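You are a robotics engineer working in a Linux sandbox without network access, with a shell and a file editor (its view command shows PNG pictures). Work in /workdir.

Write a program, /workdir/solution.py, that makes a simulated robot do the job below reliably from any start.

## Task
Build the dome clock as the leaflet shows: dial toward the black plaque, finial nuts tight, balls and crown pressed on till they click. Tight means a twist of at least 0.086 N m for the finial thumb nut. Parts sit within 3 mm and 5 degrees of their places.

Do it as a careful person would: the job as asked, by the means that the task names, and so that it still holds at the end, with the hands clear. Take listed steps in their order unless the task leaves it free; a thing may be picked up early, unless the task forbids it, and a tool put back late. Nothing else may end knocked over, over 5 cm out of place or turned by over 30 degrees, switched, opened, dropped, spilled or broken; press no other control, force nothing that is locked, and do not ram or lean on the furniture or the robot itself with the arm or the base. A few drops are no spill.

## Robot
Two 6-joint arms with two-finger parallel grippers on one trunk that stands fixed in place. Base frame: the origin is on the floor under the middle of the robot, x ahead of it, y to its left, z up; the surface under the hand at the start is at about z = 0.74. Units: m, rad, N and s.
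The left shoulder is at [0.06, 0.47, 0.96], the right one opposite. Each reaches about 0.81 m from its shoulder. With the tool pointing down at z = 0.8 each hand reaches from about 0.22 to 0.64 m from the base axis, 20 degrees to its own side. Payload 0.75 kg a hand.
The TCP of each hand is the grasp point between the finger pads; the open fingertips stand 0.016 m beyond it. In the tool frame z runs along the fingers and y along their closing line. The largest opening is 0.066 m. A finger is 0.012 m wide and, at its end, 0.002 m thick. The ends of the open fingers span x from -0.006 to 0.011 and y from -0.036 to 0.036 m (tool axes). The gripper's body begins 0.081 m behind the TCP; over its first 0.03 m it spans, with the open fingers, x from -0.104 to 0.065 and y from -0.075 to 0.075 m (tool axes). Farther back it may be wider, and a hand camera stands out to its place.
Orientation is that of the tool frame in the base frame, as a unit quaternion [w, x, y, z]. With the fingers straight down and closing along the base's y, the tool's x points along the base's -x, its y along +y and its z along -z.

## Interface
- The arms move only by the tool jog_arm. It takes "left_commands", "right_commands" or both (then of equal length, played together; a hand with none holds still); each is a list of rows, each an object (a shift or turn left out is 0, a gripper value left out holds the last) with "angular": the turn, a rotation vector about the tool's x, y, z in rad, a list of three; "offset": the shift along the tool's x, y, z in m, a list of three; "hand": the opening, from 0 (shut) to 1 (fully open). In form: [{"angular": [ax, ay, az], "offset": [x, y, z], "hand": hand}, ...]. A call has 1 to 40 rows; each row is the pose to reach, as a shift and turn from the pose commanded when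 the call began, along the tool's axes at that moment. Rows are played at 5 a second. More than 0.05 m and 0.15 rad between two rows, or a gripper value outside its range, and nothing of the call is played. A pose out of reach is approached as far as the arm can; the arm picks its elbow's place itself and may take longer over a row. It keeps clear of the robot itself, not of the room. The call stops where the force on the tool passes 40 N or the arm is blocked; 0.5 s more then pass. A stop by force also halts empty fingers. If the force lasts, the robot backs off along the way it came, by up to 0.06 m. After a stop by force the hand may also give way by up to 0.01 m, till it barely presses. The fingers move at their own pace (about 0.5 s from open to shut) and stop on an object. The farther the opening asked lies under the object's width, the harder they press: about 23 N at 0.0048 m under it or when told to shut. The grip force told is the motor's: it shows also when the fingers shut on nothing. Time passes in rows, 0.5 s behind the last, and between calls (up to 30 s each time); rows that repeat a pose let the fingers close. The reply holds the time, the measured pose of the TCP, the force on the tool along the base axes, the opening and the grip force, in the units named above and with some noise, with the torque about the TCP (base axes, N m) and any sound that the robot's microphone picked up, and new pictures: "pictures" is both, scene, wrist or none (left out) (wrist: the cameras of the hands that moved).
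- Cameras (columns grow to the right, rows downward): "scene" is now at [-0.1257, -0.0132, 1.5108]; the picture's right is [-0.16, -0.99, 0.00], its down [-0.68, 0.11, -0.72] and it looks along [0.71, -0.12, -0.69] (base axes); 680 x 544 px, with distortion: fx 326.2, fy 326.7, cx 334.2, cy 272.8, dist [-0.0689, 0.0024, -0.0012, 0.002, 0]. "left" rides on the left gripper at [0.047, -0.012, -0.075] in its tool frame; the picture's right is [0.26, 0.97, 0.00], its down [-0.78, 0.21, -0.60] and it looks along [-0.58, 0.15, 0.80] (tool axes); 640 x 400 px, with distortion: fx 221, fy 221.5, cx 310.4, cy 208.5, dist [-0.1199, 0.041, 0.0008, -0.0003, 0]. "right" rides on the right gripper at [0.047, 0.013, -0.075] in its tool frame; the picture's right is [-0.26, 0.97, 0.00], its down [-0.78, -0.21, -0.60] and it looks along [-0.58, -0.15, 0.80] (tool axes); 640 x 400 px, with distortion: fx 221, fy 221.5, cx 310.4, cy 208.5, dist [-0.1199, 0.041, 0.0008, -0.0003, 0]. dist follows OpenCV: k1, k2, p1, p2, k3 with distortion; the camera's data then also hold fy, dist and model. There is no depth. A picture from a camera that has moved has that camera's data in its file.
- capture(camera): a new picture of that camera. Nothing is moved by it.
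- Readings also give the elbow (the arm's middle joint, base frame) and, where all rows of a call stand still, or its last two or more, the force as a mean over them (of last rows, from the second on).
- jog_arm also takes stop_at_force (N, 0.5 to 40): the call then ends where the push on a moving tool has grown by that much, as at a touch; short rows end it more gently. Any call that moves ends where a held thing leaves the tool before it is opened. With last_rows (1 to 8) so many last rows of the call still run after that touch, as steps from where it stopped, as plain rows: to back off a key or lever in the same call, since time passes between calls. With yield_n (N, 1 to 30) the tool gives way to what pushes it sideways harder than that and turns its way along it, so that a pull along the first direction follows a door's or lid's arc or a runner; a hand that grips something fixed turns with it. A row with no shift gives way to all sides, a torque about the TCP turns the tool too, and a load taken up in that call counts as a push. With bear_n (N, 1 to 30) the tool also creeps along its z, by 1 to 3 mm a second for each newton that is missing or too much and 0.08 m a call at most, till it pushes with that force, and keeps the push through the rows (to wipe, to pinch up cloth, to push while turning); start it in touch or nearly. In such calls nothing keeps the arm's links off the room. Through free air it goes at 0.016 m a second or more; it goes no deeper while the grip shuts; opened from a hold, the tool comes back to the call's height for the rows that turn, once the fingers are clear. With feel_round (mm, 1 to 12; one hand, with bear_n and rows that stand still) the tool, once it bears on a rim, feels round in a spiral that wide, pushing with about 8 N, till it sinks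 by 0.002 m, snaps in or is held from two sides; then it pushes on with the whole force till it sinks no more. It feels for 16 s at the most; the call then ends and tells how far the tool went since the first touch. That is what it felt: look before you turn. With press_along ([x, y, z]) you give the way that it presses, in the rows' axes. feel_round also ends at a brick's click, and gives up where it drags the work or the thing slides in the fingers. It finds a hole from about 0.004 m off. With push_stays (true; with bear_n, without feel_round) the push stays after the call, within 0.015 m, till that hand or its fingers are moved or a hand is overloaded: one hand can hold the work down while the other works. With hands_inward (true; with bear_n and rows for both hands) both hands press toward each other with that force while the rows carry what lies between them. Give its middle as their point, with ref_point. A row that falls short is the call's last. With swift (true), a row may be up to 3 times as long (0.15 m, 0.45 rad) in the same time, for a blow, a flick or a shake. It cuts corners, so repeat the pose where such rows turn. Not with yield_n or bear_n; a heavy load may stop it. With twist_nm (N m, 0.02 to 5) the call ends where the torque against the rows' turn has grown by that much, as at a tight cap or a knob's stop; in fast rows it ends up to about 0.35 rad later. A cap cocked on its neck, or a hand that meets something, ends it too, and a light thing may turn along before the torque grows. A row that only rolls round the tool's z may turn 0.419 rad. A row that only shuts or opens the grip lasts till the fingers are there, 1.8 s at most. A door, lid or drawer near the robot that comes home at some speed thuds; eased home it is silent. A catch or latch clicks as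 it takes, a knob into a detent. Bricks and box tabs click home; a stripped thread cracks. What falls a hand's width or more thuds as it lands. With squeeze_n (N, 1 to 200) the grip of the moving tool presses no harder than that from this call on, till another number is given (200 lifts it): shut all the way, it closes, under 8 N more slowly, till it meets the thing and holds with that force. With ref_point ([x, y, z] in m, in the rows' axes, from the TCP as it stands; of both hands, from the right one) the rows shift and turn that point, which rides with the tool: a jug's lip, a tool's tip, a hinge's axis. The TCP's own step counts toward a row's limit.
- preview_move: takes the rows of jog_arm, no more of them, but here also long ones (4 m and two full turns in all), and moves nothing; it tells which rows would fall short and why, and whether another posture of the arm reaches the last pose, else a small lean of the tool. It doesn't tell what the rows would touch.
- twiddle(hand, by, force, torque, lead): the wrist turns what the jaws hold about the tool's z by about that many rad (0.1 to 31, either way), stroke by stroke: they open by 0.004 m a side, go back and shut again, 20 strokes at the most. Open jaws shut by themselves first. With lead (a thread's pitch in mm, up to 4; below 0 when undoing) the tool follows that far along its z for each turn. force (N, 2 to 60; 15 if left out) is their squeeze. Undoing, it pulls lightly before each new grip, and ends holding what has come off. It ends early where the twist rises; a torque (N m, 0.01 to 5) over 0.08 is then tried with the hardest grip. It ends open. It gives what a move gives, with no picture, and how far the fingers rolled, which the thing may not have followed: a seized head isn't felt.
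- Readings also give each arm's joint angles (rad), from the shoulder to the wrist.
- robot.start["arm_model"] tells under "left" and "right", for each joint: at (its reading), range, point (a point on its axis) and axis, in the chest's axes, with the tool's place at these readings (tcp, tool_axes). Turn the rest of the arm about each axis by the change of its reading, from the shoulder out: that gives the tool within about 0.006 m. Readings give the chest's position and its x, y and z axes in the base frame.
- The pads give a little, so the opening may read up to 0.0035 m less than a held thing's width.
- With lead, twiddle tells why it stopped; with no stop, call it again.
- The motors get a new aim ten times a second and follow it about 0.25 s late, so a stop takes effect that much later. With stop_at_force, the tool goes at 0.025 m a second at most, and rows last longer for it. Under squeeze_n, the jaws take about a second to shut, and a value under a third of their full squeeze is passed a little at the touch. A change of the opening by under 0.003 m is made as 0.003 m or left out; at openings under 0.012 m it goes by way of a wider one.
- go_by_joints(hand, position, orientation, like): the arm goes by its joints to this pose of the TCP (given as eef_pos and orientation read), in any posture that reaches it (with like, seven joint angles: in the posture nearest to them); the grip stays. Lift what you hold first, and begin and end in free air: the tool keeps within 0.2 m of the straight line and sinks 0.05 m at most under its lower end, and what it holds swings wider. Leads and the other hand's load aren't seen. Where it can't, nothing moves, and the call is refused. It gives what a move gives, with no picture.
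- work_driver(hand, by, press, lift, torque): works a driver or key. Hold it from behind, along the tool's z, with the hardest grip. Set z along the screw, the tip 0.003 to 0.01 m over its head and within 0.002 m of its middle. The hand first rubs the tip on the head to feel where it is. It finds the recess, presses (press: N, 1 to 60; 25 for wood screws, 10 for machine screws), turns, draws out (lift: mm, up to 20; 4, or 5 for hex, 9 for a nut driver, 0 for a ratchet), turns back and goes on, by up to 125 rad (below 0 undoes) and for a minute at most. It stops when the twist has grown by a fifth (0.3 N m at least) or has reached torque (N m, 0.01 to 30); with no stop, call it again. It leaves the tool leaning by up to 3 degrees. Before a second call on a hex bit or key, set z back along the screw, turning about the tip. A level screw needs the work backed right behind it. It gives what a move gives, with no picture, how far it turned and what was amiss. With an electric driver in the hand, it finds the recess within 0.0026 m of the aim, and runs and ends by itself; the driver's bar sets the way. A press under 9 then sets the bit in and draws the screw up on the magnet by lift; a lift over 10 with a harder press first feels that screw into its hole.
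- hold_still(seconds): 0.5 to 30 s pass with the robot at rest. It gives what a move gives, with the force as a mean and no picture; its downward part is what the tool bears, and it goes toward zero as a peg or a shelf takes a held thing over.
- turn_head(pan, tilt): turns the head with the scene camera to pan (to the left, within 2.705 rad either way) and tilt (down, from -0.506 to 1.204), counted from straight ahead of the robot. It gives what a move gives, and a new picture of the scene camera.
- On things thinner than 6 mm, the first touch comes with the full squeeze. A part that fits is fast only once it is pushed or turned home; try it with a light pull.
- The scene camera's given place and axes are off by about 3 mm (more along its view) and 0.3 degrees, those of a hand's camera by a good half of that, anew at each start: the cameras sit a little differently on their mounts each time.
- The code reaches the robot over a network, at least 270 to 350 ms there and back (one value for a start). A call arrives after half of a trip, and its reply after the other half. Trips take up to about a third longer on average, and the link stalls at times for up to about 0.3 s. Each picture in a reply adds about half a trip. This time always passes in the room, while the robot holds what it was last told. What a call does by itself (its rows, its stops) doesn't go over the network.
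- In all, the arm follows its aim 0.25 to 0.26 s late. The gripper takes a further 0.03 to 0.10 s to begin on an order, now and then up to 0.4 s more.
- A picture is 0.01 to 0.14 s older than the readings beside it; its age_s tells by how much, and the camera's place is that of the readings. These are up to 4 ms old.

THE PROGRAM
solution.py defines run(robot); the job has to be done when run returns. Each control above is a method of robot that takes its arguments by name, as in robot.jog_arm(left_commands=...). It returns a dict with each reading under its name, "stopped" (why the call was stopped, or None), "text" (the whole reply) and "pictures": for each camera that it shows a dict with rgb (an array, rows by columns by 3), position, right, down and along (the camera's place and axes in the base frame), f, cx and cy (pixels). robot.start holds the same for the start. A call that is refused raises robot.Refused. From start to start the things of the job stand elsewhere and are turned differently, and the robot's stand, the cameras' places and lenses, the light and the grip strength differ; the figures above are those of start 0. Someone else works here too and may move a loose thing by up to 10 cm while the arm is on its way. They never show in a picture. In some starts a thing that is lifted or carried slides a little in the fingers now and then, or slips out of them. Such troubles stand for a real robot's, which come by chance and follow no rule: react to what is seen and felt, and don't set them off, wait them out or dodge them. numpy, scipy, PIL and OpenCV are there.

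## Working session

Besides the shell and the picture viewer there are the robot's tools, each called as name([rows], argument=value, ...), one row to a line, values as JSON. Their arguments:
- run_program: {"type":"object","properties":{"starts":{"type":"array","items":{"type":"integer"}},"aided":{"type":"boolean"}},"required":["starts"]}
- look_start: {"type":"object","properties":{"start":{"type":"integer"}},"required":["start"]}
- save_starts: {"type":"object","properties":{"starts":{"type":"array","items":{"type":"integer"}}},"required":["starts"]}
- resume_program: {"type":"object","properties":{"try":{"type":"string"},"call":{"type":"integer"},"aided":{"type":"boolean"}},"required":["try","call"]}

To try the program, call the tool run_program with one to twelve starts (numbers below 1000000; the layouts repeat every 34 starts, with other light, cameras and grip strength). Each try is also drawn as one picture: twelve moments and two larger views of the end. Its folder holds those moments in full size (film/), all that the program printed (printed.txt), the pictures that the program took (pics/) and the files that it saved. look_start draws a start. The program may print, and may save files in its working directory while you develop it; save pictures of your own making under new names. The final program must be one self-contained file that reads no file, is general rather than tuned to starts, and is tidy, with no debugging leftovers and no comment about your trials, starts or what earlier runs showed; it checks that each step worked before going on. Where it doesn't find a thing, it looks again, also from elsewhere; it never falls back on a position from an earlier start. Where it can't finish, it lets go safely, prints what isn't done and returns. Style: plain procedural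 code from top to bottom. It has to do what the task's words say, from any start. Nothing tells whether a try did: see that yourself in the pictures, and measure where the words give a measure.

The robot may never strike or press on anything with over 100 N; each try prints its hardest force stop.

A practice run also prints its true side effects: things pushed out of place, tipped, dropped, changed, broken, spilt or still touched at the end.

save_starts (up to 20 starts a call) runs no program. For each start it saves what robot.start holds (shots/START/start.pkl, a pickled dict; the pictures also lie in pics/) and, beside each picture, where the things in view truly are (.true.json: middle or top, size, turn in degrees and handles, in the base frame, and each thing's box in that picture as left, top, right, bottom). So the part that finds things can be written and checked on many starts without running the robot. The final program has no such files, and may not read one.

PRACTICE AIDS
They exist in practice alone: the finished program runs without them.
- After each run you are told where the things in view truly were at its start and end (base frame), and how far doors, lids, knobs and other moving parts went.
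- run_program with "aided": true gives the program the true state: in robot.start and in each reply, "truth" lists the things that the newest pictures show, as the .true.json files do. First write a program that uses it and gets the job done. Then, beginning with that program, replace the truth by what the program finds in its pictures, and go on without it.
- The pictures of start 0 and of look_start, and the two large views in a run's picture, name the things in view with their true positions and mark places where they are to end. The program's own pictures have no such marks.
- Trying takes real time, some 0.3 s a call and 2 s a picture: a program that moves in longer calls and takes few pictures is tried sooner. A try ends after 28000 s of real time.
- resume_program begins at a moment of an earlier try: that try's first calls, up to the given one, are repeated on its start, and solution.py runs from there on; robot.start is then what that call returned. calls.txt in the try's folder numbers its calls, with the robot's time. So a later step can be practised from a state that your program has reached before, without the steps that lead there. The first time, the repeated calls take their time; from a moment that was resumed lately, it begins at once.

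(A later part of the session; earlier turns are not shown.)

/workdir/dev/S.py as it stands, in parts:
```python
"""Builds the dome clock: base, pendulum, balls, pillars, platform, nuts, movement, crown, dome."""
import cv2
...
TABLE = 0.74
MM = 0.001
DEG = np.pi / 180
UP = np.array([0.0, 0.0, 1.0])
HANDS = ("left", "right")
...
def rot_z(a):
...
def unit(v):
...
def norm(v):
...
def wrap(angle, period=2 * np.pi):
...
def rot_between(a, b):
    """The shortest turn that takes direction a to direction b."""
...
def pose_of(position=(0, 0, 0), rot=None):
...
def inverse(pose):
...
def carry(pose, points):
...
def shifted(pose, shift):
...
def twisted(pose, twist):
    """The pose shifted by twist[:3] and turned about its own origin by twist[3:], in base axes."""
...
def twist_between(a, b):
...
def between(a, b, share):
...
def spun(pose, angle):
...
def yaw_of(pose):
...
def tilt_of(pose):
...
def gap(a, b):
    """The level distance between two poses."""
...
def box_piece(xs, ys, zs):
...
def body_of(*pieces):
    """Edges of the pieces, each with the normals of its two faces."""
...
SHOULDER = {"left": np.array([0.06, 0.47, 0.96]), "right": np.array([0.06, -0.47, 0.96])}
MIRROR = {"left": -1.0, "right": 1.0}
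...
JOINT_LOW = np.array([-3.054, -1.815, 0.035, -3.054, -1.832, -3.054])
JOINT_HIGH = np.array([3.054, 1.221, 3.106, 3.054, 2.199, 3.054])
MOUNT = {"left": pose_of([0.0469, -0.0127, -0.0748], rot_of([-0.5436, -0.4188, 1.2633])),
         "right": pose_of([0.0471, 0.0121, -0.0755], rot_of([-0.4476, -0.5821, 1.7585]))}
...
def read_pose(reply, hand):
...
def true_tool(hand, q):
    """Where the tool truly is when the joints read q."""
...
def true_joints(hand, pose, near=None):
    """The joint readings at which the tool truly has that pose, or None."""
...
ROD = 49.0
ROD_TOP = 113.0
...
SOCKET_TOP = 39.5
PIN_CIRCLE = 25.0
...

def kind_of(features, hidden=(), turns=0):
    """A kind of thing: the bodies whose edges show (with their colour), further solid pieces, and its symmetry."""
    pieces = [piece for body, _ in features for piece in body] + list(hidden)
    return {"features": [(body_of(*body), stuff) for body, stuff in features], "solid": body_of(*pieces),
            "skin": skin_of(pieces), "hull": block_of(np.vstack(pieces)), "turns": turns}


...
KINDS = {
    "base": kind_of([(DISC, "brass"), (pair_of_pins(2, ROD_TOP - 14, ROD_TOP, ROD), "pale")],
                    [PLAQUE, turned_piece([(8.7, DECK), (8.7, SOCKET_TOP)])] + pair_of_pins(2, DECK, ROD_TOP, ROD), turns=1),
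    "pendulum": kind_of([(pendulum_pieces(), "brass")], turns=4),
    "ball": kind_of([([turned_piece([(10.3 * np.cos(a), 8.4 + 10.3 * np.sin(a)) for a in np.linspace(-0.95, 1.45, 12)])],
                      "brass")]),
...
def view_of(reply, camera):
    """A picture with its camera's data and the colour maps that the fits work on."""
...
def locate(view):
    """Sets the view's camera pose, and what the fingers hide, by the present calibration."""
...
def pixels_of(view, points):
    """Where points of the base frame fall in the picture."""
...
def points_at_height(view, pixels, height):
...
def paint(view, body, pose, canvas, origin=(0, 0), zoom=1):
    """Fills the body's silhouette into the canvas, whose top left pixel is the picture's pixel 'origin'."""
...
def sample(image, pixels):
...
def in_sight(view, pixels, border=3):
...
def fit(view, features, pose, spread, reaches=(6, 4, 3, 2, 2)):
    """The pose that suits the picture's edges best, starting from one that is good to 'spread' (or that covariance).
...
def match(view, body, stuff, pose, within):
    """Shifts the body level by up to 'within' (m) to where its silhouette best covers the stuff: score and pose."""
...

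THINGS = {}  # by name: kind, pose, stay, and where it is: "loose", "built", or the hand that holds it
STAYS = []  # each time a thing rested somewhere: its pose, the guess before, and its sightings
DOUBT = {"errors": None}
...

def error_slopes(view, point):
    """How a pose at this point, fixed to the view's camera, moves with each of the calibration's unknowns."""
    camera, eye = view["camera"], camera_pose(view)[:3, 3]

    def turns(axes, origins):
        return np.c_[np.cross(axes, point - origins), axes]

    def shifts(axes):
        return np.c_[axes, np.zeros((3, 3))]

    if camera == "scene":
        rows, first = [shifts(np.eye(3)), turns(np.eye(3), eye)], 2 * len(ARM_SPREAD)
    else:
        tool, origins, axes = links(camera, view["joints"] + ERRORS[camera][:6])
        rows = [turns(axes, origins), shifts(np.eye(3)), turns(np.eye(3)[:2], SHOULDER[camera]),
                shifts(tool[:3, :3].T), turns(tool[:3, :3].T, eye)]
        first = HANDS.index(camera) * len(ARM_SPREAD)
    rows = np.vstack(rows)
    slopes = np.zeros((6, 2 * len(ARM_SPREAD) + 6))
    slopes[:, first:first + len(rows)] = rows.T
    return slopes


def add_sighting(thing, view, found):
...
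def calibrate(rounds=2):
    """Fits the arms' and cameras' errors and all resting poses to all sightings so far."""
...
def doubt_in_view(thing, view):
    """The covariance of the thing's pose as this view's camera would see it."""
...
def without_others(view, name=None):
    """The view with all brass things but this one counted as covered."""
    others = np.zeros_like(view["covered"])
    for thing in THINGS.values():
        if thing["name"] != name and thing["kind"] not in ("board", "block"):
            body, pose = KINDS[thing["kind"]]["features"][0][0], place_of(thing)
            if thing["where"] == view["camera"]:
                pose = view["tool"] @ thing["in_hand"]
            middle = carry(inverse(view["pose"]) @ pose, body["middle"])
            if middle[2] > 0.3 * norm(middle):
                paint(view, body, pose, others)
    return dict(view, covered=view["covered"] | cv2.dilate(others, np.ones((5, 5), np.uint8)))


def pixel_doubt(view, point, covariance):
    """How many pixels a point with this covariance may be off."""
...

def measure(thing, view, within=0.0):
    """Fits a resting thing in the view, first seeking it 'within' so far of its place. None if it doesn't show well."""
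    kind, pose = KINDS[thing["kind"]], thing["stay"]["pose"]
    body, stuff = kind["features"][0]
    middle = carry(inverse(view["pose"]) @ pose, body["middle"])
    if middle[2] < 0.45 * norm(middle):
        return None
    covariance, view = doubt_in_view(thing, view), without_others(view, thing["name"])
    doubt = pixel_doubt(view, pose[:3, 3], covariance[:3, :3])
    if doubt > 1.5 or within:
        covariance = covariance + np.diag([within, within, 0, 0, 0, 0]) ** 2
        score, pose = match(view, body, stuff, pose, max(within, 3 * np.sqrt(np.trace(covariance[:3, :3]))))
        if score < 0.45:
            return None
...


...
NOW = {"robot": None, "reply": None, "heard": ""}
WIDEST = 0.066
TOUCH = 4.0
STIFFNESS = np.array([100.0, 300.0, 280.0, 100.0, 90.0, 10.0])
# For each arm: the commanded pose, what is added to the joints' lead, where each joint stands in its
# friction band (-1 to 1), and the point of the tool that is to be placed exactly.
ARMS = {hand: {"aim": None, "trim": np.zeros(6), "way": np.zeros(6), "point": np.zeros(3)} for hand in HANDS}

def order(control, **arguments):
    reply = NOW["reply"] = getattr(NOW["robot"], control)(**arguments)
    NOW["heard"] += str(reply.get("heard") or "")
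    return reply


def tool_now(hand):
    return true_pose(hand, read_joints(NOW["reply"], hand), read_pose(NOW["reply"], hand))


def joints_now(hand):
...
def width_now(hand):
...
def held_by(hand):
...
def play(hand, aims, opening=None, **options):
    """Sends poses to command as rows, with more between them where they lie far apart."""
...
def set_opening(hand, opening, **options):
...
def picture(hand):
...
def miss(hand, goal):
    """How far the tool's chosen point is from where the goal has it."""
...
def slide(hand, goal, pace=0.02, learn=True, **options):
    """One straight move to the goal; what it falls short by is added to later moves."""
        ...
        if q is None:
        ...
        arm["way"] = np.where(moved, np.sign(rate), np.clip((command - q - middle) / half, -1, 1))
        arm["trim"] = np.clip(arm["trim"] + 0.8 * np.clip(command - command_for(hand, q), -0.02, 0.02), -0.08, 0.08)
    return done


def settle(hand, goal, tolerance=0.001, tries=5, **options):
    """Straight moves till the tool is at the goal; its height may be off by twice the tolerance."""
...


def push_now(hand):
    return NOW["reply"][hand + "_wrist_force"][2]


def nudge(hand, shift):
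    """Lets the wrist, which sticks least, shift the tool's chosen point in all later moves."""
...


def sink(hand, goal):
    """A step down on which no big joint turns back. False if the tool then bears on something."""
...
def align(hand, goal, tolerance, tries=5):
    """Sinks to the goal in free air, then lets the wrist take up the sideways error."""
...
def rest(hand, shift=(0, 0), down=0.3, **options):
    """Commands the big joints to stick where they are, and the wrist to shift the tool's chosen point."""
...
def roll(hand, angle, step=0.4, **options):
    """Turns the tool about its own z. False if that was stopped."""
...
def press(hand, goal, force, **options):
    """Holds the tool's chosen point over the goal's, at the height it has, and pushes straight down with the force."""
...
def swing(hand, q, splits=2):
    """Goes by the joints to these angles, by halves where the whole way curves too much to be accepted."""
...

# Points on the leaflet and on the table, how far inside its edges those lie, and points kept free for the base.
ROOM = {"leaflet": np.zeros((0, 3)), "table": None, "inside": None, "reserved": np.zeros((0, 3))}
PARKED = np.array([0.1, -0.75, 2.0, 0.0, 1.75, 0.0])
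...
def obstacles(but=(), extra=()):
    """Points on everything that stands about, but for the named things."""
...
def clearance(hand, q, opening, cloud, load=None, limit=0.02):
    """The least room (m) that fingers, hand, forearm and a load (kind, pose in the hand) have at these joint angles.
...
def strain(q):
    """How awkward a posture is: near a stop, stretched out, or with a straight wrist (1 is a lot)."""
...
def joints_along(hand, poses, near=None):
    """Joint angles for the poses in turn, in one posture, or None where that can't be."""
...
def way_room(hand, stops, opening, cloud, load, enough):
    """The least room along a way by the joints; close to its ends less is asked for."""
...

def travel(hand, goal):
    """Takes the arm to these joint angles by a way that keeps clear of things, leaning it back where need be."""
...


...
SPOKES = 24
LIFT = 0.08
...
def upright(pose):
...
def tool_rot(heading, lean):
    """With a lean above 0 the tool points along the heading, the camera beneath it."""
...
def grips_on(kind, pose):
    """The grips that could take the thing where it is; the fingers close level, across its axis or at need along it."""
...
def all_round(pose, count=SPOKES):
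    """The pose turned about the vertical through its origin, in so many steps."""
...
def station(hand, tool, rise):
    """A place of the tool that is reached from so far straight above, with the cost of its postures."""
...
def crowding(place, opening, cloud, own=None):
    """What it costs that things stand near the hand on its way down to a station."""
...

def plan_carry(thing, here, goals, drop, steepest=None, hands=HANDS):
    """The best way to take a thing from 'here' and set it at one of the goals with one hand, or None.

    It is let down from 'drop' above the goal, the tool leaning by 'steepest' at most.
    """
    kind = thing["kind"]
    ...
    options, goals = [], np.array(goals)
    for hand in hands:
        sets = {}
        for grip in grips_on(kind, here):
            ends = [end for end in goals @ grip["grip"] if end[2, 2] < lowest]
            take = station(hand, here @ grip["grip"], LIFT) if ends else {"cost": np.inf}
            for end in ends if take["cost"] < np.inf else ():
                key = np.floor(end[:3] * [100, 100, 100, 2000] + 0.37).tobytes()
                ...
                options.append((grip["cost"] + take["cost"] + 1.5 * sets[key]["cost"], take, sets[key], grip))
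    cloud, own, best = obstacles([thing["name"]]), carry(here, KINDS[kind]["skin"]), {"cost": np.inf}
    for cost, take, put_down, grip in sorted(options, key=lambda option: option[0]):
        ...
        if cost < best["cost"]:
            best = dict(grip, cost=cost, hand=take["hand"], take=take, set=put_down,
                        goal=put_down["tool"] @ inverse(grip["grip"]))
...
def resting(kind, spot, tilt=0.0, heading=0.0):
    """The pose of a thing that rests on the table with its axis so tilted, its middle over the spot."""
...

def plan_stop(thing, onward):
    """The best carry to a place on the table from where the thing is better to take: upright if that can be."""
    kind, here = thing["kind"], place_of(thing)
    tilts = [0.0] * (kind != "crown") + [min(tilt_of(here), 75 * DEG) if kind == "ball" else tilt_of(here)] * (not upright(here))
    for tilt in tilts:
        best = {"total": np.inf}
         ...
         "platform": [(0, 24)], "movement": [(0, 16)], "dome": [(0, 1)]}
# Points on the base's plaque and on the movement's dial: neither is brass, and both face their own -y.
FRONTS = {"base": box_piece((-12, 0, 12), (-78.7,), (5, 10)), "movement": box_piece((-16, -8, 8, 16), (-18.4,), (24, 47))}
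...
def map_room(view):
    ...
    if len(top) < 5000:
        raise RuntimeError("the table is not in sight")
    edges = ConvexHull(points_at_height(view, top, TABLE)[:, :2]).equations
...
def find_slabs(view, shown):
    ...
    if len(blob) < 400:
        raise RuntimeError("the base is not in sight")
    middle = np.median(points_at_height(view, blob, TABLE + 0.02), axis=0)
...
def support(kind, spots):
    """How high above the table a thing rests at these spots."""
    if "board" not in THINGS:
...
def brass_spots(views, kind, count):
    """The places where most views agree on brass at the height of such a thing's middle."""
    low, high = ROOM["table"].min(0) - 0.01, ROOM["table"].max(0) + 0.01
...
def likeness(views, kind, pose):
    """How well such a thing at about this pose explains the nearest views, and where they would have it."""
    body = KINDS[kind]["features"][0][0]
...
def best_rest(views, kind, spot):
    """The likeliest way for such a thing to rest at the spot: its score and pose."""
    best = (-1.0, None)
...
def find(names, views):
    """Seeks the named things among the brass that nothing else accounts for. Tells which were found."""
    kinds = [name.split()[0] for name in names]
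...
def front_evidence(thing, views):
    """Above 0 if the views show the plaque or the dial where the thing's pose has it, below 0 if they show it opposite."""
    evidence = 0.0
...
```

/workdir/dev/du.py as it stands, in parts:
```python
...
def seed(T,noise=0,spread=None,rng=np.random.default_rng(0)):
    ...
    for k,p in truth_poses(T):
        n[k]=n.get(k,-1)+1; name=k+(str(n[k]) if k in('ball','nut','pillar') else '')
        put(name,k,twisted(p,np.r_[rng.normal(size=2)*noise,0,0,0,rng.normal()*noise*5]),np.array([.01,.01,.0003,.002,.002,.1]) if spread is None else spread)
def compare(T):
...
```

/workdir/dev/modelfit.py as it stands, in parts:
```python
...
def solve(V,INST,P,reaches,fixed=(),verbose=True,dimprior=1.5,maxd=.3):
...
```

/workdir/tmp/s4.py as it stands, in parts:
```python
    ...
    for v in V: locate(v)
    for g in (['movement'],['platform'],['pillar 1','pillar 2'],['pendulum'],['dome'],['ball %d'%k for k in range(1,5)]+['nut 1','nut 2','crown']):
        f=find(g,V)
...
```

```bash
cd /workdir; python3 - <<'E'
def sub(p,old,new,count=1):
    s=open(p).read(); assert old in s,(p,old); open(p,'w').write(s.replace(old,new) if count==0 else s.replace(old,new,count))
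def cut(p,a,b,new):
    s=open(p).read(); i=s.index(a); j=s.index(b,i) if b else len(s); open(p,'w').write(s[:i]+new+s[j:])
p='src/e_world.py'
cut(p,'THINGS = {}','def error_slopes','''# Things by name. Each is "loose" on the table, "built" onto a host, "watched" (built, and measured anew), or in a hand.
THINGS = {}
STAYS = []  # each time a thing rested somewhere: its pose, the guess before, and its sightings
DOUBT = {"errors": None}
VIEW_NOISE = np.diag([0.00025] * 3 + [0.001] * 3) ** 2


def kind_named(name):
    return name.split()[0]


def doubt_of(shift, turn=0.002, tilt=0.002, height=0.0003):
    return np.array([shift, shift, height, tilt, tilt, turn])


def put(name, pose, spread):
    """Notes that a thing has come to rest at about this pose."""
    stay = {"pose": pose, "guess": pose, "prior": np.diag(1 / np.square(spread)), "sightings": []}
    STAYS.append(stay)
    thing = THINGS.setdefault(name, {"name": name, "kind": kind_named(name)})
    thing.update(stay=stay, where="loose", features=KINDS[thing["kind"]]["features"])
    return thing


def place_of(thing):
    if thing["where"] in HANDS:
        return tool_now(thing["where"]) @ thing["in_hand"]
    if thing["where"] == "built":
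        return place_of(THINGS[thing["host"]]) @ thing["mount"]
    return thing["stay"]["pose"]


def fasten(thing, host, pose):
    thing.update(where="built", host=host, mount=inverse(place_of(THINGS[host])) @ pose)


def riders(name):
    return [thing for thing in THINGS.values() if thing["where"] == "built" and thing["host"] == name]


def watch(name, spread):
    """Starts to measure the base, or a part on it with what that carries, anew."""
    thing = put(name, place_of(THINGS[name]), spread)
    if name != "base":
        pieces = [carry(rider["mount"], piece) for rider in riders(name) for piece in outer_body(rider["kind"])["corners"]]
        body = body_of(*outer_body(thing["kind"])["corners"], *pieces)
        thing.update(where="watched", features=[(body, "any")] + thing["features"][1:])
    return thing


''')
sub(p,'''        if thing["name"] != name and thing["kind"] not in ("board", "block"):
            body, pose = KINDS[thing["kind"]]["features"][0][0], place_of(thing)
''','''        if thing["name"] != name and thing["kind"] not in ("board", "block") and (thing["where"] in HANDS or not watched):
            body, pose = outer_body(thing["kind"]), place_of(thing)
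''')
sub(p,'''    """The view with all brass things but this one counted as covered."""
    others = np.zeros_like(view["covered"])
''','''    """The view with the other brass things counted as covered; for a part on the base, only what the hands hold."""
    others, watched = np.zeros_like(view["covered"]), name in THINGS and THINGS[name]["where"] == "watched"
''')
cut(p,'def measure(thing',None,'''def measure(thing, view):
    """Fits a resting thing in the view, by its silhouette first where its place is in doubt. None if it doesn't show well."""
    pose, (body, stuff) = thing["stay"]["pose"], thing["features"][0]
    middle = carry(inverse(view["pose"]) @ pose, body["middle"])
    if middle[2] < 0.45 * norm(middle):
        return None
    covariance, view = doubt_in_view(thing, view), without_others(view, thing["name"])
    doubt = pixel_doubt(view, pose[:3, 3], covariance[:3, :3])
    if doubt > 1.5 and stuff != "any":
        score, pose = match(view, body, stuff, pose, 3 * np.sqrt(np.trace(covariance[:3, :3])))
        if score < 0.45:
            return None
    size = body["radius"] / norm(middle) * view["focal"][0]
    reaches = [reach for reach in (12, 8, 5, 3) if reach < max(3.5, min(size / 3.5, 3 * doubt + 3))]
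    found = fit(view, thing["features"], pose, covariance, reaches + [2, 2])
    return found if found["share"] > (0.6 if stuff == "any" else 0.45) and found["count"] >= 12 else None


def notice(view, names=None):
    """Adds a sighting for each resting thing that shows where it is expected, the large ones first."""
    seen = []
    locate(view)
    for thing in sorted(THINGS.values(), key=lambda thing: -outer_body(thing["kind"])["radius"]):
        if thing["where"] in ("loose", "watched") and (names is None or thing["name"] in names):
            found = measure(thing, view)
            if found:
                add_sighting(thing, view, found)
                seen.append(thing["name"])
                if len(seen) == 1 and norm(twist_between(thing["stay"]["pose"], found["pose"])[:3]) > 0.002:
                    calibrate()
                    locate(view)
    calibrate()
    locate(view)
    return seen


def votes(views, points, stuff="brass"):
    """For each point, how many of the views show the stuff there, and how many show the point at all."""
    shown = seen = 0
    for view in views:
        pixels = pixels_of(view, points)
        sight = in_sight(view, pixels)
        shown, seen = shown + sample(view[stuff], pixels) * sight, seen + sight
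    return shown, seen


def gone(thing, view):
    """True if the view has a clear sight of the thing's place, and hardly any of it is there."""
    body, stuff = thing["features"][0]
    points = carry(place_of(thing), np.vstack([(corners + corners.mean(0)) / 2 for corners in body["corners"]]))
    shown, seen = votes([without_others(view, thing["name"])], points[None], stuff)
    return seen.mean() > 0.8 and shown.sum() < 0.15 * seen.sum()
''')
s=open('src/c_parts.py').read()
open('src/c_parts.py','w').write(s+'''

def outer_body(kind):
    return KINDS[kind]["features"][0][0]
''')

p='src/f_motion.py'
sub(p,'''# For each arm: the commanded pose, what is added to the joints' lead, where each joint stands in its
# friction band (-1 to 1), and the point of the tool that is to be placed exactly.
ARMS = {hand: {"aim": None, "trim": np.zeros(6), "way": np.zeros(6), "point": np.zeros(3)} for hand in HANDS}''',
'''# For each arm: the commanded pose, what is added to the joints' lead, where each joint stands in its friction
# band (-1 to 1), the point of the tool that is to be placed exactly, and the push that is read in free air.
ARMS = {hand: {"aim": None, "trim": np.zeros(6), "way": np.zeros(6), "point": np.zeros(3), "idle": 0.0} for hand in HANDS}''')
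sub(p,'TOUCH = 4.0','TOUCH = 3.5')
sub(p,'''    NOW["heard"] += str(reply.get("heard") or "")
    return reply
''','''    NOW["heard"] += str(reply.get("heard") or "")
    for thing in filter(None, map(held_by, HANDS)):
        if abs(width_now(thing["where"]) - thing["width"]) > 0.0045:
            ARMS[thing["where"]]["aim"] = read_pose(reply, thing["where"])
            del THINGS[thing["name"]]
            raise RuntimeError("the %s slipped from the fingers" % thing["kind"])
    return reply
''')
sub(p,'''-0.08, 0.08)
    return done
''','''-0.08, 0.08)
        arm["idle"] = NOW["reply"][hand + "_wrist_force"][2]
    return done
''')
cut(p,'def settle(','def nudge','''def push_now(hand):
    return NOW["reply"][hand + "_wrist_force"][2] - ARMS[hand]["idle"]


''')

p='src/g_planning.py'
cut(p,'def travel(',None,'''def ways_between(hand, here, goal):
    """Ways by the joints: the direct one, ways that keep the tool's lean over higher stops, and ways that lean the arm back."""
    yield [here, goal]
    ends = true_tool(hand, here), true_tool(hand, goal)
    for lift in (0.0, 0.05, 0.12):
        for share in (0.0, 0.2, 0.4):
            tops = [between(*ends, part) for part in (share, 1 - share)]
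            tops = [shifted(top, (max(end[2, 3] for end in ends) + lift - top[2, 3]) * UP) for top in tops]
            stops = [true_joints(hand, top, near) for top, near in zip(tops, (here, goal))]
            if all(strain(q) < np.inf and np.abs(q - near).max() < 1.5 for q, near in zip(stops, (here, goal))):
                yield [here] + stops + [goal]
    for lean in (0.15, 0.3, 0.5, 0.8):
        for tuck in (0, -0.6, 0.6):
            up = lean * np.array([0, -1.0, tuck, 0, -min(tuck, 0), 0])
            for stops in ([(here + goal) / 2 + up], [here + up, goal + up]):
                yield [here] + [np.clip(q, JOINT_LOW + [0.05, 0.05, 0.4, 0.05, 0.05, 0.05], JOINT_HIGH - 0.05) for q in stops] + [goal]


def travel(hand, goal):
    """Takes the arm to these joint angles by a way that keeps clear of things; the other arm gets out of the way."""
    other = HANDS[1 - HANDS.index(hand)]
    if goal is not PARKED and np.abs(joints_now(other) - PARKED).max() > 0.15:
        travel(other, PARKED)
    here, thing = joints_now(hand), held_by(hand)
    load, cloud, best = thing and (thing["kind"], thing["in_hand"]), obstacles(), (-np.inf, None)
    for stops in ways_between(hand, here, goal):
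        room = way_room(hand, stops, width_now(hand), cloud, load, best[0])
        best = max(best, (room, stops), key=lambda way: way[0])
        if room >= 0:
            break
    if best[0] < -0.015:
        raise RuntimeError("the %s arm has no clear way" % hand)
    for q in best[1][1:]:
        if np.abs(q - joints_now(hand)).max() > 0.02 and not swing(hand, q):
            raise RuntimeError("the %s arm was stopped on its way" % hand)
''')

p='src/h_grips.py'
sub(p,'''def plan_carry(thing, here, goals, drop, steepest=None, hands=HANDS):
    """The best way to take a thing from 'here' and set it at one of the goals with one hand, or None.

    It is let down from 'drop' above the goal, the tool leaning by 'steepest' at most.
    """''','''def plan_carry(thing, here, goals, drop, steepest=None):
    """The best way to take a thing from 'here' (None: it is in a hand already) and set it at one of the goals, or None.

    It is let down from 'drop' above the goal, the tool leaning by 'steepest' at most.
    """''')
sub(p,'''    for hand in hands:
        sets = {}
        for grip in grips_on(kind, here):
            ends = [end for end in goals @ grip["grip"] if end[2, 2] < lowest]
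            take = station(hand, here @ grip["grip"], LIFT) if ends else {"cost": np.inf}
''','''    held = here is None and dict(thing["hold"], grip=inverse(thing["in_hand"]))
    for hand in [thing["where"]] if held else HANDS:
        sets = {}
        for grip in [held] if held else grips_on(kind, here):
            ends = [end for end in goals @ grip["grip"] if end[2, 2] < lowest]
            take = {"cost": 0.0, "crowding": 0.0} if held or not ends else station(hand, here @ grip["grip"], LIFT)
''')
sub(p,'''carry(here, KINDS[kind]["skin"]), {"cost": np.inf}''','''carry(place_of(thing) if held else here, KINDS[kind]["skin"]), {"cost": np.inf}''')
sub(p,'hand=take["hand"], take=take','hand=put_down["hand"], take=take')
sub(p,'''    kind, here = thing["kind"], place_of(thing)
    tilts = [0.0] * (kind != "crown") + [min(tilt_of(here), 75 * DEG) if kind == "ball" else tilt_of(here)] * (not upright(here))
''','''    kind, here, lay = thing["kind"], starting_pose(thing), thing["stay"]["pose"]
    tilts = [0.0] * (kind != "crown") + [min(tilt_of(lay), 75 * DEG) if kind == "ball" else tilt_of(lay)] * (not upright(lay))
''')
sub(p,'def plan_stop(','''def starting_pose(thing):
    return None if thing["where"] in HANDS else place_of(thing)


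def plan_stop(''')
E
cat > src/i_finding.py <<'E'


# ---------------------------------------------------------------- finding things in pictures

BOARD_TOP = 0.008
PLATFORM_REST = 0.0195
# The parts in the order in which they are sought; the small ones are told apart together.
GROUPS = [["pillar 1", "pillar 2"], ["platform"], ["movement"], ["pendulum"], ["dome"],
          ["ball 1", "ball 2", "ball 3", "ball 4", "nut 1", "nut 2", "crown"]]
# How each kind may rest: the tilt of its axis (degrees), the count of headings to try, and how unlikely that is.
RESTS = {"ball": [(0, 1, 0)], "nut": [(90, 12, 0), (0, 1, 0.12)], "crown": [(90, 12, 0)], "pillar": [(0, 1, 0)],
         "pendulum": [(0, 20, 0)], "platform": [(0, 24, 0)], "movement": [(0, 16, 0)], "dome": [(0, 1, 0)]}
# Points on the base's plaque and on the movement's dial: neither is brass, and both face their own -y.
FRONTS = {"base": box_piece((-12, 0, 12), (-78.7,), (5, 10)), "movement": box_piece((-16, -8, 8, 16), (-18.4,), (24, 47))}


def largest_blob(mask):
    labels, _ = ndimage.label(ndimage.binary_opening(mask > 0.5, iterations=2))
    sizes = np.bincount(labels.ravel(), minlength=2)
    return np.argwhere(labels == 1 + sizes[1:].argmax())[:, ::-1]


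def map_room(view):
    """Finds the table top and the leaflet that stands on it in the head's picture."""
    top = largest_blob(view["table"])
    if len(top) < 5000:
        raise RuntimeError("the table is not in sight")
    edges = ConvexHull(points_at_height(view, top, TABLE)[:, :2]).equations
    grid = np.stack(np.meshgrid(np.arange(0.1, 0.9, 0.01), np.arange(-0.8, 0.8, 0.01)), -1).reshape(-1, 2)
    below = points_at_height(view, np.stack(np.meshgrid(*map(np.arange, view["table"].shape[::-1])), -1), TABLE)
    room, shown = [-(points[..., :2] @ edges[:, :2].T + edges[:, 2]).max(-1) for points in (grid, below)]
    shown = shown > 0.01
    paper = largest_blob(shown & (view["rgb"].min(2) > 1.25 * np.median(sample(view["rgb"], top[None, ::20])[..., 1])))
    if len(paper) > 500:
        foot = np.array([(x, paper[paper[:, 0] == x, 1].max()) for x in np.unique(paper[:, 0])])
        foot = level = points_at_height(view, foot, TABLE)[:, :2]
        for limit in (0.04, 0.015, 0.006):
            slope, front = np.polyfit(level[:, 1], level[:, 0], 1)
            level = foot[foot[:, 0] < front + slope * foot[:, 1] + limit]
        wall = grid[(np.abs(grid[:, 0] - front - slope * grid[:, 1] - 0.05) < 0.055)
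                    & (grid[:, 1] > foot[:, 1].min() - 0.01) & (grid[:, 1] < foot[:, 1].max() + 0.01)]
        ROOM["leaflet"] = np.array([[x, y, z] for x, y in wall[::2] for z in np.arange(TABLE, TABLE + 0.29, 0.02)])
        room = np.minimum(room, KDTree(wall).query(grid)[0])
        shown &= cv2.fillConvexPoly(np.zeros_like(view["covered"]), cv2.convexHull(paper.astype(np.int32)), 1) == 0
    ROOM.update(table=grid[room > 0.001], inside=room[room > 0.001], shown=shown)


def find_wood(view):
    """Finds the board and the crown's block in the head's picture, by their colour and sizes."""
    wood = ndimage.binary_closing(view["wood"] * ROOM["shown"], iterations=2)
    for name, height, least, turn in (("board", BOARD_TOP, 1000, 0.06), ("block", 0.015, 60, 0.3)):
        blob = largest_blob(wood)
        if name not in THINGS and len(blob) > least:
            (x, y), (long, wide), angle = cv2.minAreaRect(points_at_height(view, blob, TABLE + height)[:, :2].astype(np.float32))
            put(name, pose_of([x, y, TABLE], rot_z((angle + 90 * (wide > long)) * DEG)), doubt_of(0.008, turn))
        if name in THINGS:
            grown = place_of(THINGS[name]) @ np.diag([1.2, 1.2, 1.2, 1])
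            wood &= paint(view, KINDS[name]["solid"], grown, np.zeros_like(view["covered"])) == 0


def find_disc(view):
    """Finds the base in the head's picture as the largest patch of brass; how it is turned stays open."""
    blob = largest_blob(view["brass"] * ROOM["shown"])
    if len(blob) < 400:
        raise RuntimeError("the base is not in sight")
    middle = np.median(points_at_height(view, blob, TABLE + 0.02), axis=0)
    turn = place_of(THINGS["base"])[:3, :3] if "base" in THINGS else None
    base = put("base", pose_of([middle[0], middle[1], TABLE], turn), doubt_of(0.015))
    base["features"] = base["features"][:1]


def find_rods(views, within):
    """Turns the base, by 'within' at most, so that its rods stand where the views show thin pale tips."""
    base, yaws = place_of(THINGS["base"]), np.arange(-within, within, DEG)
    tips = np.array([carry(spun(base, yaw), box_piece((-ROD, ROD), (0,), (ROD_TOP - 10, ROD_TOP - 4))) for yaw in yaws])
    for view in views:
        locate(view)
        blue = view["rgb"][..., 2]
        view["thin"] = np.clip(cv2.GaussianBlur(blue - cv2.morphologyEx(blue, cv2.MORPH_OPEN, np.ones((9, 9))), (0, 0), 1.5), 0, 30)
    THINGS["base"]["stay"]["sightings"] = []
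    put("base", spun(base, yaws[votes(views, tips, "thin")[0].sum(1).argmax()]), doubt_of(0.002, 0.04))
    for view in views:
        notice(view, ["base"])


def support(kind, spots):
    """How high above the table a thing rests at these spots."""
    if "board" not in THINGS:
        return np.zeros(spots.shape[:-1])
    board = place_of(THINGS["board"])
    local = np.abs((spots - board[:2, 3]) @ board[:2, :2])
    return (local < [0.115, 0.085]).all(-1) * (PLATFORM_REST if kind == "platform" else BOARD_TOP)


def brass_spots(views, kind, count):
    """The places where most views agree on brass at the height of such a thing's middle."""
    low, high = ROOM["table"].min(0) - 0.01, ROOM["table"].max(0) + 0.01
    grid = np.stack(np.meshgrid(*[np.arange(a, b, 0.003) for a, b in zip(low, high)]), -1)
    height = {"pendulum": 0.016, "nut": 0.008, "crown": 0.008}.get(kind, outer_body(kind)["middle"][2])
    shown, seen = votes(views, np.dstack([grid, TABLE + height + support(kind, grid)]))
    share = ndimage.gaussian_filter(shown / (seen + 0.3), {"pendulum": 4, "platform": 5, "movement": 4}.get(kind, 1.5))
    peaks = (share == ndimage.maximum_filter(share, 7)) & (share > 0.2)
    spots = grid[peaks][np.argsort(-share[peaks])]
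    return spots[KDTree(ROOM["table"]).query(spots)[0] < 0.015][:count]


def coarseness(view, point):
    """The size of a pixel at the point; infinite if the point is out of sight."""
    return norm(point - view["pose"][:3, 3]) / view["focal"][0] if in_sight(view, pixels_of(view, point)) else np.inf


def likeness(views, kind, pose):
    """How well such a thing at about this pose explains the nearest views, and where they would have it."""
    body = outer_body(kind)
    sizes = np.array([coarseness(view, carry(pose, body["middle"])) for view in views])
    total, weights, place = 0.0, 1e-9, 1e-9 * pose[:3, 3]
    for k in np.argsort(sizes)[:min(4, np.isfinite(sizes).sum())]:
        score, moved = match(views[k], body, "brass", pose, 0.006 + 0.2 * body["radius"])
        total, weights, place = total + score / sizes[k], weights + 1 / sizes[k], place + moved[:3, 3] / sizes[k]
    return total / (weights + 50), pose_of(place / weights, pose[:3, :3])


def best_rest(views, kind, spot):
    """The likeliest way for such a thing to rest at the spot: its score and pose."""
    best = (-1.0, None)
    for tilt, count, odd in RESTS[kind]:
        for k in range(count // max(KINDS[kind]["turns"], 1)):
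            pose = shifted(resting(kind, spot, tilt * DEG, k * 2 * np.pi / count), support(kind, spot) * UP)
            score, pose = likeness(views, kind, pose)
            best = max(best, (score - odd, pose), key=lambda found: found[0])
    return best


def put_at_rest(name, pose, shift, turn):
    """Notes a thing on the table; the turn of a round one that stands upright doesn't matter."""
    return put(name, pose, doubt_of(shift, turn if KINDS[kind_named(name)]["turns"] or not upright(pose) else 0.002))


def find(names, views):
    """Seeks the named things among the brass that nothing else accounts for."""
    kinds = [kind_named(name) for name in names]
    for name in set(names) & set(THINGS):
        THINGS.pop(name)["stay"]["sightings"] = []
    for view in views:
        locate(view)
    clear = [without_others(view) for view in views]
    spots = brass_spots(clear, kinds[0], 2 * len(names) + 4)
    rests = {kind: [best_rest(clear, kind, spot) for spot in spots] for kind in set(kinds)}
    scores = np.array([[score for score, _ in rests[kind]] for kind in kinds])
    for row, column in zip(*linear_sum_assignment(scores, maximize=True)):
        if scores[row, column] > 0.4:
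            put_at_rest(names[row], rests[kinds[row]][column][1], 0.004, 0.25)
    for view in views:
        notice(view, names)


def find_turn(thing, views, within):
    """Finds how a part on the base is turned and tilted, by fits from many first guesses."""
    first, best = place_of(thing), (-1.0, None)
    tilts = (-0.06, 0, 0.06) if thing["kind"] == "pendulum" else (0,)
    spread = doubt_of(0.0007, 0.05, 0.04 if thing["kind"] == "pendulum" else 0.003, 0.0004)
    for view in views:
        locate(view)
    for yaw in np.arange(-within, within + DEG, 4 * DEG):
        for tilt in [(x, y) for x in tilts for y in tilts]:
            found = fit(views[0], thing["features"], twisted(pose_of(first[:3, 3], rot_z(yaw_of(first) + yaw)),
                                                             np.r_[0, 0, 0, tilt, 0]), spread, (4, 3, 2))
            counts = [fit(view, thing["features"], found["pose"], spread / 4, (2,))["count"] for view in views[1:]]
            best = max(best, (found["count"] + sum(counts), found["pose"]), key=lambda option: option[0])
    features, where = thing["features"], thing["where"]
    put(thing["name"], best[1], spread / [1, 1, 1, 2, 2, 2]).update(features=features, where=where)
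    return sum(thing["name"] in notice(view, [thing["name"]]) for view in views)


def front_evidence(thing, views):
    """Above 0 if the views show the plaque or the dial where the thing's pose has it, below 0 if they show it opposite."""
    evidence = 0.0
    for sign, pose in ((1, place_of(thing)), (-1, spun(place_of(thing), np.pi))):
        points = carry(pose, FRONTS[thing["kind"]])
        for view in views:
            facing = -unit(view["pose"][:3, 3] - points[0]) @ pose[:3, 1]
            brass, seen = votes([without_others(view, thing["name"])], points[None])
            if facing > 0.2:
                evidence += sign * facing * np.mean(seen - 2 * brass) * 0.001 / coarseness(view, points.mean(0))
    return evidence


def turn_about(thing):
    """Takes a thing's front to be where its back was thought to be; what it carries stays where it is."""
    for rider in riders(thing["name"]):
        rider["mount"] = spun(np.eye(4), np.pi) @ rider["mount"]
    put(thing["name"], spun(place_of(thing), np.pi), doubt_of(0.002, 0.03))
E
rm src/j_finding.py
cat > src/j_looking.py <<'E'


# ---------------------------------------------------------------- going to look

# Poses of the left hand (the right one mirrors them) from which its camera overlooks the table: x, y, heading, lean.
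OVERLOOKS = ((0.36, 0.38, 0, -15), (0.45, 0.42, -90, 0), (0.40, 0.20, -30, -15), (0.40, 0.12, 30, 0))


def take_in(view):
    """Measures what the view shows, and forgets the loose things that it shows to be gone."""
    view["seen"] = notice(view)
    for thing in list(THINGS.values()):
        if thing["where"] == "loose" and thing["name"] not in view["seen"] and gone(thing, view):
            if thing["name"] == "base":
                raise RuntimeError("the base is no longer where it was")
            del THINGS[thing["name"]]
    return view


def look(hand):
    return take_in(picture(hand))


def overview():
    for hand in HANDS:
        travel(hand, PARKED)
    return view_of(order("turn_head", pan=0.0, tilt=0.85), "scene")


def open_wide(hand):
    if not held_by(hand) and width_now(hand) < WIDEST - 0.004:
        set_opening(hand, WIDEST)


def high_views():
    views = []
    for hand in HANDS:
        side = -MIRROR[hand]
        open_wide(hand)
        for x, y, heading, lean in OVERLOOKS:
            travel(hand, true_joints(hand, pose_of([x, side * y, TABLE + 0.29], tool_rot(side * heading * DEG, lean * DEG))))
            views.append(picture(hand))
    return views


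def look_at(point, distance, earlier=(), hands=HANDS, side=None):
    """A picture of the point from about so far: from unlike the earlier views, or along the line 'side' either way."""
    options, cloud = [], obstacles()
    sights = [unit(point - view["pose"][:3, 3]) for view in earlier]
    for hand in hands:
        for lean in (-30, -10, 10, 30, 45):
            for heading in range(0, 360, 20):
                for more in (0, 0.05, 0.12):
                    rot = tool_rot(heading * DEG, lean * DEG)
                    tool = pose_of(point - (distance + more) * rot[:, 2], rot)
                    q, sight = true_joints(hand, tool), unit(point - carry(tool, MOUNT[hand][:3, 3]))
                    if strain(q) < 2:
                        cost = strain(q) + 15 * more + 0.1 * norm(q - joints_now(hand)) + 0.2 * abs(lean - 5) * DEG
                        cost += sum(2 * np.exp(-(norm(sight - other) / 0.6) ** 2) for other in sights)
                        options.append((cost + (0 if side is None else 4 * (1 - abs(sight @ side))), hand, q))
    for _, hand, q in sorted(options, key=lambda option: option[0]):
        if clearance(hand, q, WIDEST, cloud, limit=0.03) > 0.02:
            open_wide(hand)
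            travel(hand, q)
            return picture(hand)
    raise RuntimeError("no hand can get a look there")


def middle_of(thing):
    return carry(place_of(thing), outer_body(thing["kind"])["middle"])


def look_round(point, distance, hands):
    """One view of the point for each entry of 'hands', all from different sides."""
    views = []
    for choice in hands:
        views.append(look_at(point, distance, views, choice))
    return views


def missing():
    return [names for names in ([name for name in group if name not in THINGS] for group in GROUPS) if names]


def search(views):
    """Finds the parts that are missing, first in these views, and makes sure of them from close by."""
    sought = missing()
    for names in sought:
        find(names, views)
    for _ in range(2):
        if missing():
            views = views + [take_in(overview())] + [take_in(view) for view in high_views()]
            for names in missing():
                find(names, views)
    for names in sought:
        count = len(views)
        for name in names:
            if name in THINGS and min(coarseness(view, middle_of(THINGS[name])) for view in views) > 0.001:
                views = views + [look_at(middle_of(THINGS[name]), 0.09)]
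                notice(views[-1])
        if len(views) > count:
            find(names, views)


def survey():
    """Finds everything on the table, and with that the errors of the arms and cameras."""
    for hand in HANDS:
        play(hand, [shifted(ARMS[hand]["aim"], max(0.01, TABLE + 0.32 - ARMS[hand]["aim"][2, 3]) * UP)])
    views = [overview()]
    map_room(views[0])
    find_disc(views[0])
    find_wood(views[0])
    views += high_views()
    for view in views:
        notice(view)
    find_rods(views, np.pi / 2)
    search(views)
    if "board" in THINGS and "platform" in THINGS:
        if carry(inverse(place_of(THINGS["board"])), middle_of(THINGS["platform"]))[1] < 0:
            turn_about(THINGS["board"])


def take_stock():
    """Looks the table over again after something was lost or moved."""
    view = overview()
    if "base" not in notice(view) or gone(THINGS["base"], view):
        find_disc(view)
        notice(view, ["base"])
        settle_base(30 * DEG)
    take_in(view)
    find_wood(view)
    search([view])


def settle_base(within):
    """Measures the base from several sides after it was moved, and may have turned by 'within'."""
    views = look_round(middle_of(THINGS["base"]) + 0.03 * UP, 0.13, [["left"], ["left"], ["right"], ["right"]])
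    if not any(["base" in take_in(view)["seen"] for view in views]):
        raise RuntimeError("the base is not where it was expected")
    find_rods(views, within)


def check_front(name):
    """Makes sure, from the side, which way the plaque or the dial faces."""
    thing, views = THINGS[name], []
    for _ in range(3):
        views.append(take_in(look_at(middle_of(thing), 0.13, views, side=place_of(thing)[:3, 1])))
        evidence = front_evidence(thing, views) if name in THINGS else 0
        if abs(evidence) > 0.4:
            return turn_about(thing) if evidence < 0 else None
    raise RuntimeError("the front of the %s can't be made out" % name)


def examine(name, within, hands=HANDS):
    """Measures a part on the base from two sides, or three at need; it may have turned by 'within'."""
    watch("base", doubt_of(0.0015, 0.02))
    thing, views = watch(name, doubt_of(0.001)), []
    point = carry(place_of(thing), thing["features"][0][0]["middle"])
    for count in range(4):
        views.append(look_at(point, 0.075, views, hands if count == 0 else HANDS))
        notice(views[-1], ["base"])
        if count and find_turn(thing, views, within) >= 2:
            return thing
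    raise RuntimeError("the %s doesn't show on the base as it should" % name)
E
rm src/i_handling.py
cat > src/k_handling.py <<'E'


# ---------------------------------------------------------------- taking things and setting them down

# Where a part is tried when it doesn't go in at once.
SEARCH = [np.zeros(3)] + [radius * MM * np.array([np.cos(a), np.sin(a), 0])
                          for radius, count in ((1.1, 6), (2.2, 8)) for a in np.arange(count) * 2 * np.pi / count + radius]


def tool_for(thing, pose, height=0.0):
    """The tool's pose that has the held thing so high above this pose."""
    return shifted(pose, height * UP) @ inverse(thing["in_hand"])


def squared(in_hand, plan):
    """A pose in the hand once the pads have centred the thing and turned it square to them."""
    pinch = carry(plan["grip"], plan["pad"])
    rot = rot_between(in_hand[:3, :3] @ plan["grip"][:3, 1], np.array([0, 1.0, 0])) @ in_hand[:3, :3]
    return pose_of(carry(in_hand, pinch) * [1, 0, 1] - rot @ pinch, rot)


def measure_held(thing, view, shift):
    """Corrects the thing's pose in the hand by a picture; it may have slid between the pads by about 'shift'."""
    tool, turn = view["tool"], 0.002 if thing["kind"] == "ball" else 20 * shift
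    lever = np.eye(6)
    lever[:3, 3:] = np.cross(np.eye(3), thing["in_hand"][:3, 3] - thing["hold"]["pad"]).T
    axes = np.kron(np.eye(2), tool[:3, :3]) @ lever
    spread = np.array([shift, 0.0005, shift, 0.3 * turn, turn, 0.3 * turn])
    found = fit(view, KINDS[thing["kind"]]["features"], tool @ thing["in_hand"], axes @ np.diag(spread ** 2) @ axes.T)
    if found["share"] > 0.5:
        thing["in_hand"] = inverse(tool) @ found["pose"]
    return found["share"] > 0.5


def lower(hand, goal, heights, steer=0.6):
    """Steps down through these heights above the goal, steering with the wrist. False at a touch."""
    for height in heights:
        if not sink(hand, shifted(goal, height * UP)):
            return False
        nudge(hand, steer * np.clip(miss(hand, goal), -0.003, 0.003))
    return True


def rise(hand, height):
    """Straight up, slowly at first."""
    start = tool_now(hand)
    if height > 0.02:
        slide(hand, shifted(start, 0.012 * UP), pace=0.006, learn=False)
    return slide(hand, shifted(start, height * UP), pace=0.015)


def reach_for(thing, plan):
    """Brings the open fingers round the thing, making sure on the way that it is still there."""
    hand, was = plan["hand"], place_of(thing)
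    ARMS[hand]["point"] = plan["pad"]
    open_wide(hand)
    travel(hand, plan["take"]["path"][-1])
    seen = thing["name"] in look(hand)["seen"]
    set_opening(hand, plan["opening"])
    for height in (0.035, 0.012):
        if not seen or gap(was, place_of(thing)) > 0.008:
            if thing["where"] == "loose" and thing["name"] != "base":
                THINGS.pop(thing["name"], None)
            raise RuntimeError("the %s is not where it was" % thing["kind"])
        slide(hand, shifted(place_of(thing) @ plan["grip"], height * UP))
        if height > 0.02:
            seen = thing["name"] in look(hand)["seen"] or thing["name"] in THINGS
    lower(hand, place_of(thing) @ plan["grip"], (0.005, 0))


def grasp(thing, plan):
    """Shuts the fingers on the thing, and checks by their opening that they have it."""
    hand = plan["hand"]
    reach_for(thing, plan)
    set_opening(hand, 0)
    if abs(width_now(hand) - plan["width"]) > 0.003:
        set_opening(hand, plan["opening"])
        if thing["where"] == "loose" and thing["name"] != "base":
            del THINGS[thing["name"]]
        raise RuntimeError("the fingers didn't shut on the %s" % thing["kind"])


def take(thing, plan):
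    hand = plan["hand"]
    grasp(thing, plan)
    thing.update(where=hand, in_hand=squared(inverse(tool_now(hand)) @ place_of(thing), plan), width=plan["width"],
                 hold={key: plan[key] for key in ("pad", "width", "opening")} | {"cost": 0.0})
    rise(hand, LIFT)
    measure_held(thing, picture(hand), 0.001)


def bring(thing, plan, goal):
    """Carries the held thing to the top of the plan's way down to the goal."""
    hand = plan["hand"]
    ARMS[hand]["point"] = thing["in_hand"][:3, 3]
    q = true_joints(hand, tool_for(thing, goal, plan["set"]["rise"]), plan["set"]["path"][-1])
    travel(hand, plan["set"]["path"][-1] if q is None else q)


def set_down(thing, plan):
    """Sets the held thing on the table at the plan's goal and sees where it came to rest."""
    hand, goal = plan["hand"], plan["goal"]
    bring(thing, plan, goal)
    measure_held(thing, look(hand), 0.0007)
    for height in (0.03, 0.012):
        slide(hand, tool_for(thing, goal, height))
    lower(hand, tool_for(thing, goal), (0.005, 0.002, 0, -0.002))
    put_at_rest(thing["name"], goal, 0.003, 0.2)
    set_opening(hand, plan["opening"] - 0.004)
    rise(hand, LIFT)
    open_wide(hand)
    if thing["name"] not in look(hand)["seen"]:
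        THINGS.pop(thing["name"], None)
        raise RuntimeError("the %s didn't stay where it was set down" % thing["kind"])


def shift_aside(name, onward):
    """Moves the thing to a free place from which 'onward' has a good plan. False if there is none."""
    thing = THINGS[name]
    plan = plan_stop(thing, onward)
    if plan and thing["where"] not in HANDS:
        take(thing, plan)
    if plan:
        set_down(thing, plan)
    return bool(plan)


def make_ready(name, onward):
    """The plan that 'onward' makes for the thing, after stops on the table to turn it or bring it nearer where need be."""
    for stops in range(5):
        if name not in THINGS:
            raise RuntimeError("the %s is not to be found" % kind_named(name))
        plan = onward(starting_pose(THINGS[name]))
        if plan and plan["cost"] < 6 + 3 * stops:
            return plan
        if not shift_aside(name, onward):
            break
    if not plan:
        raise RuntimeError("no hand can bring the %s to its place" % kind_named(name))
    return plan


def let_down(thing, seat, entry, short):
    """Lets the held thing down to its seat. It meets its mate 'entry' above the seat, and may stop 'short' of it."""
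    hand = thing["where"]
    near = np.arange(entry + 0.001, max(entry - 0.009, short + 0.003), -0.003)
    heights = [*near, *np.arange(near[-1] - 0.012, short + 0.008, -0.015), short + 0.002, short, short - 0.002]
    for offset in SEARCH:
        goal = shifted(tool_for(thing, seat), offset)
        slide(hand, shifted(goal, (entry + 0.010) * UP))
        align(hand, shifted(goal, (entry + 0.0045) * UP), 0.0004)
        lower(hand, goal, heights, steer=0)
        if -miss(hand, goal)[2] < short + min(0.003, 0.4 * (entry - short)):
            return
        slide(hand, shifted(goal, (entry + 0.018) * UP), pace=0.01, learn=False)
    raise RuntimeError("the %s doesn't go on" % thing["kind"])


def seat_part(name, host, mounts, entry, drop, short=0.0, steepest=None):
    """Fetches a part and lets it down onto its host, at the handiest of these poses in the host's frame.

    The fingers still hold it then, but it counts as built. Tells the plan that was followed.
    """
    def onward(pose):
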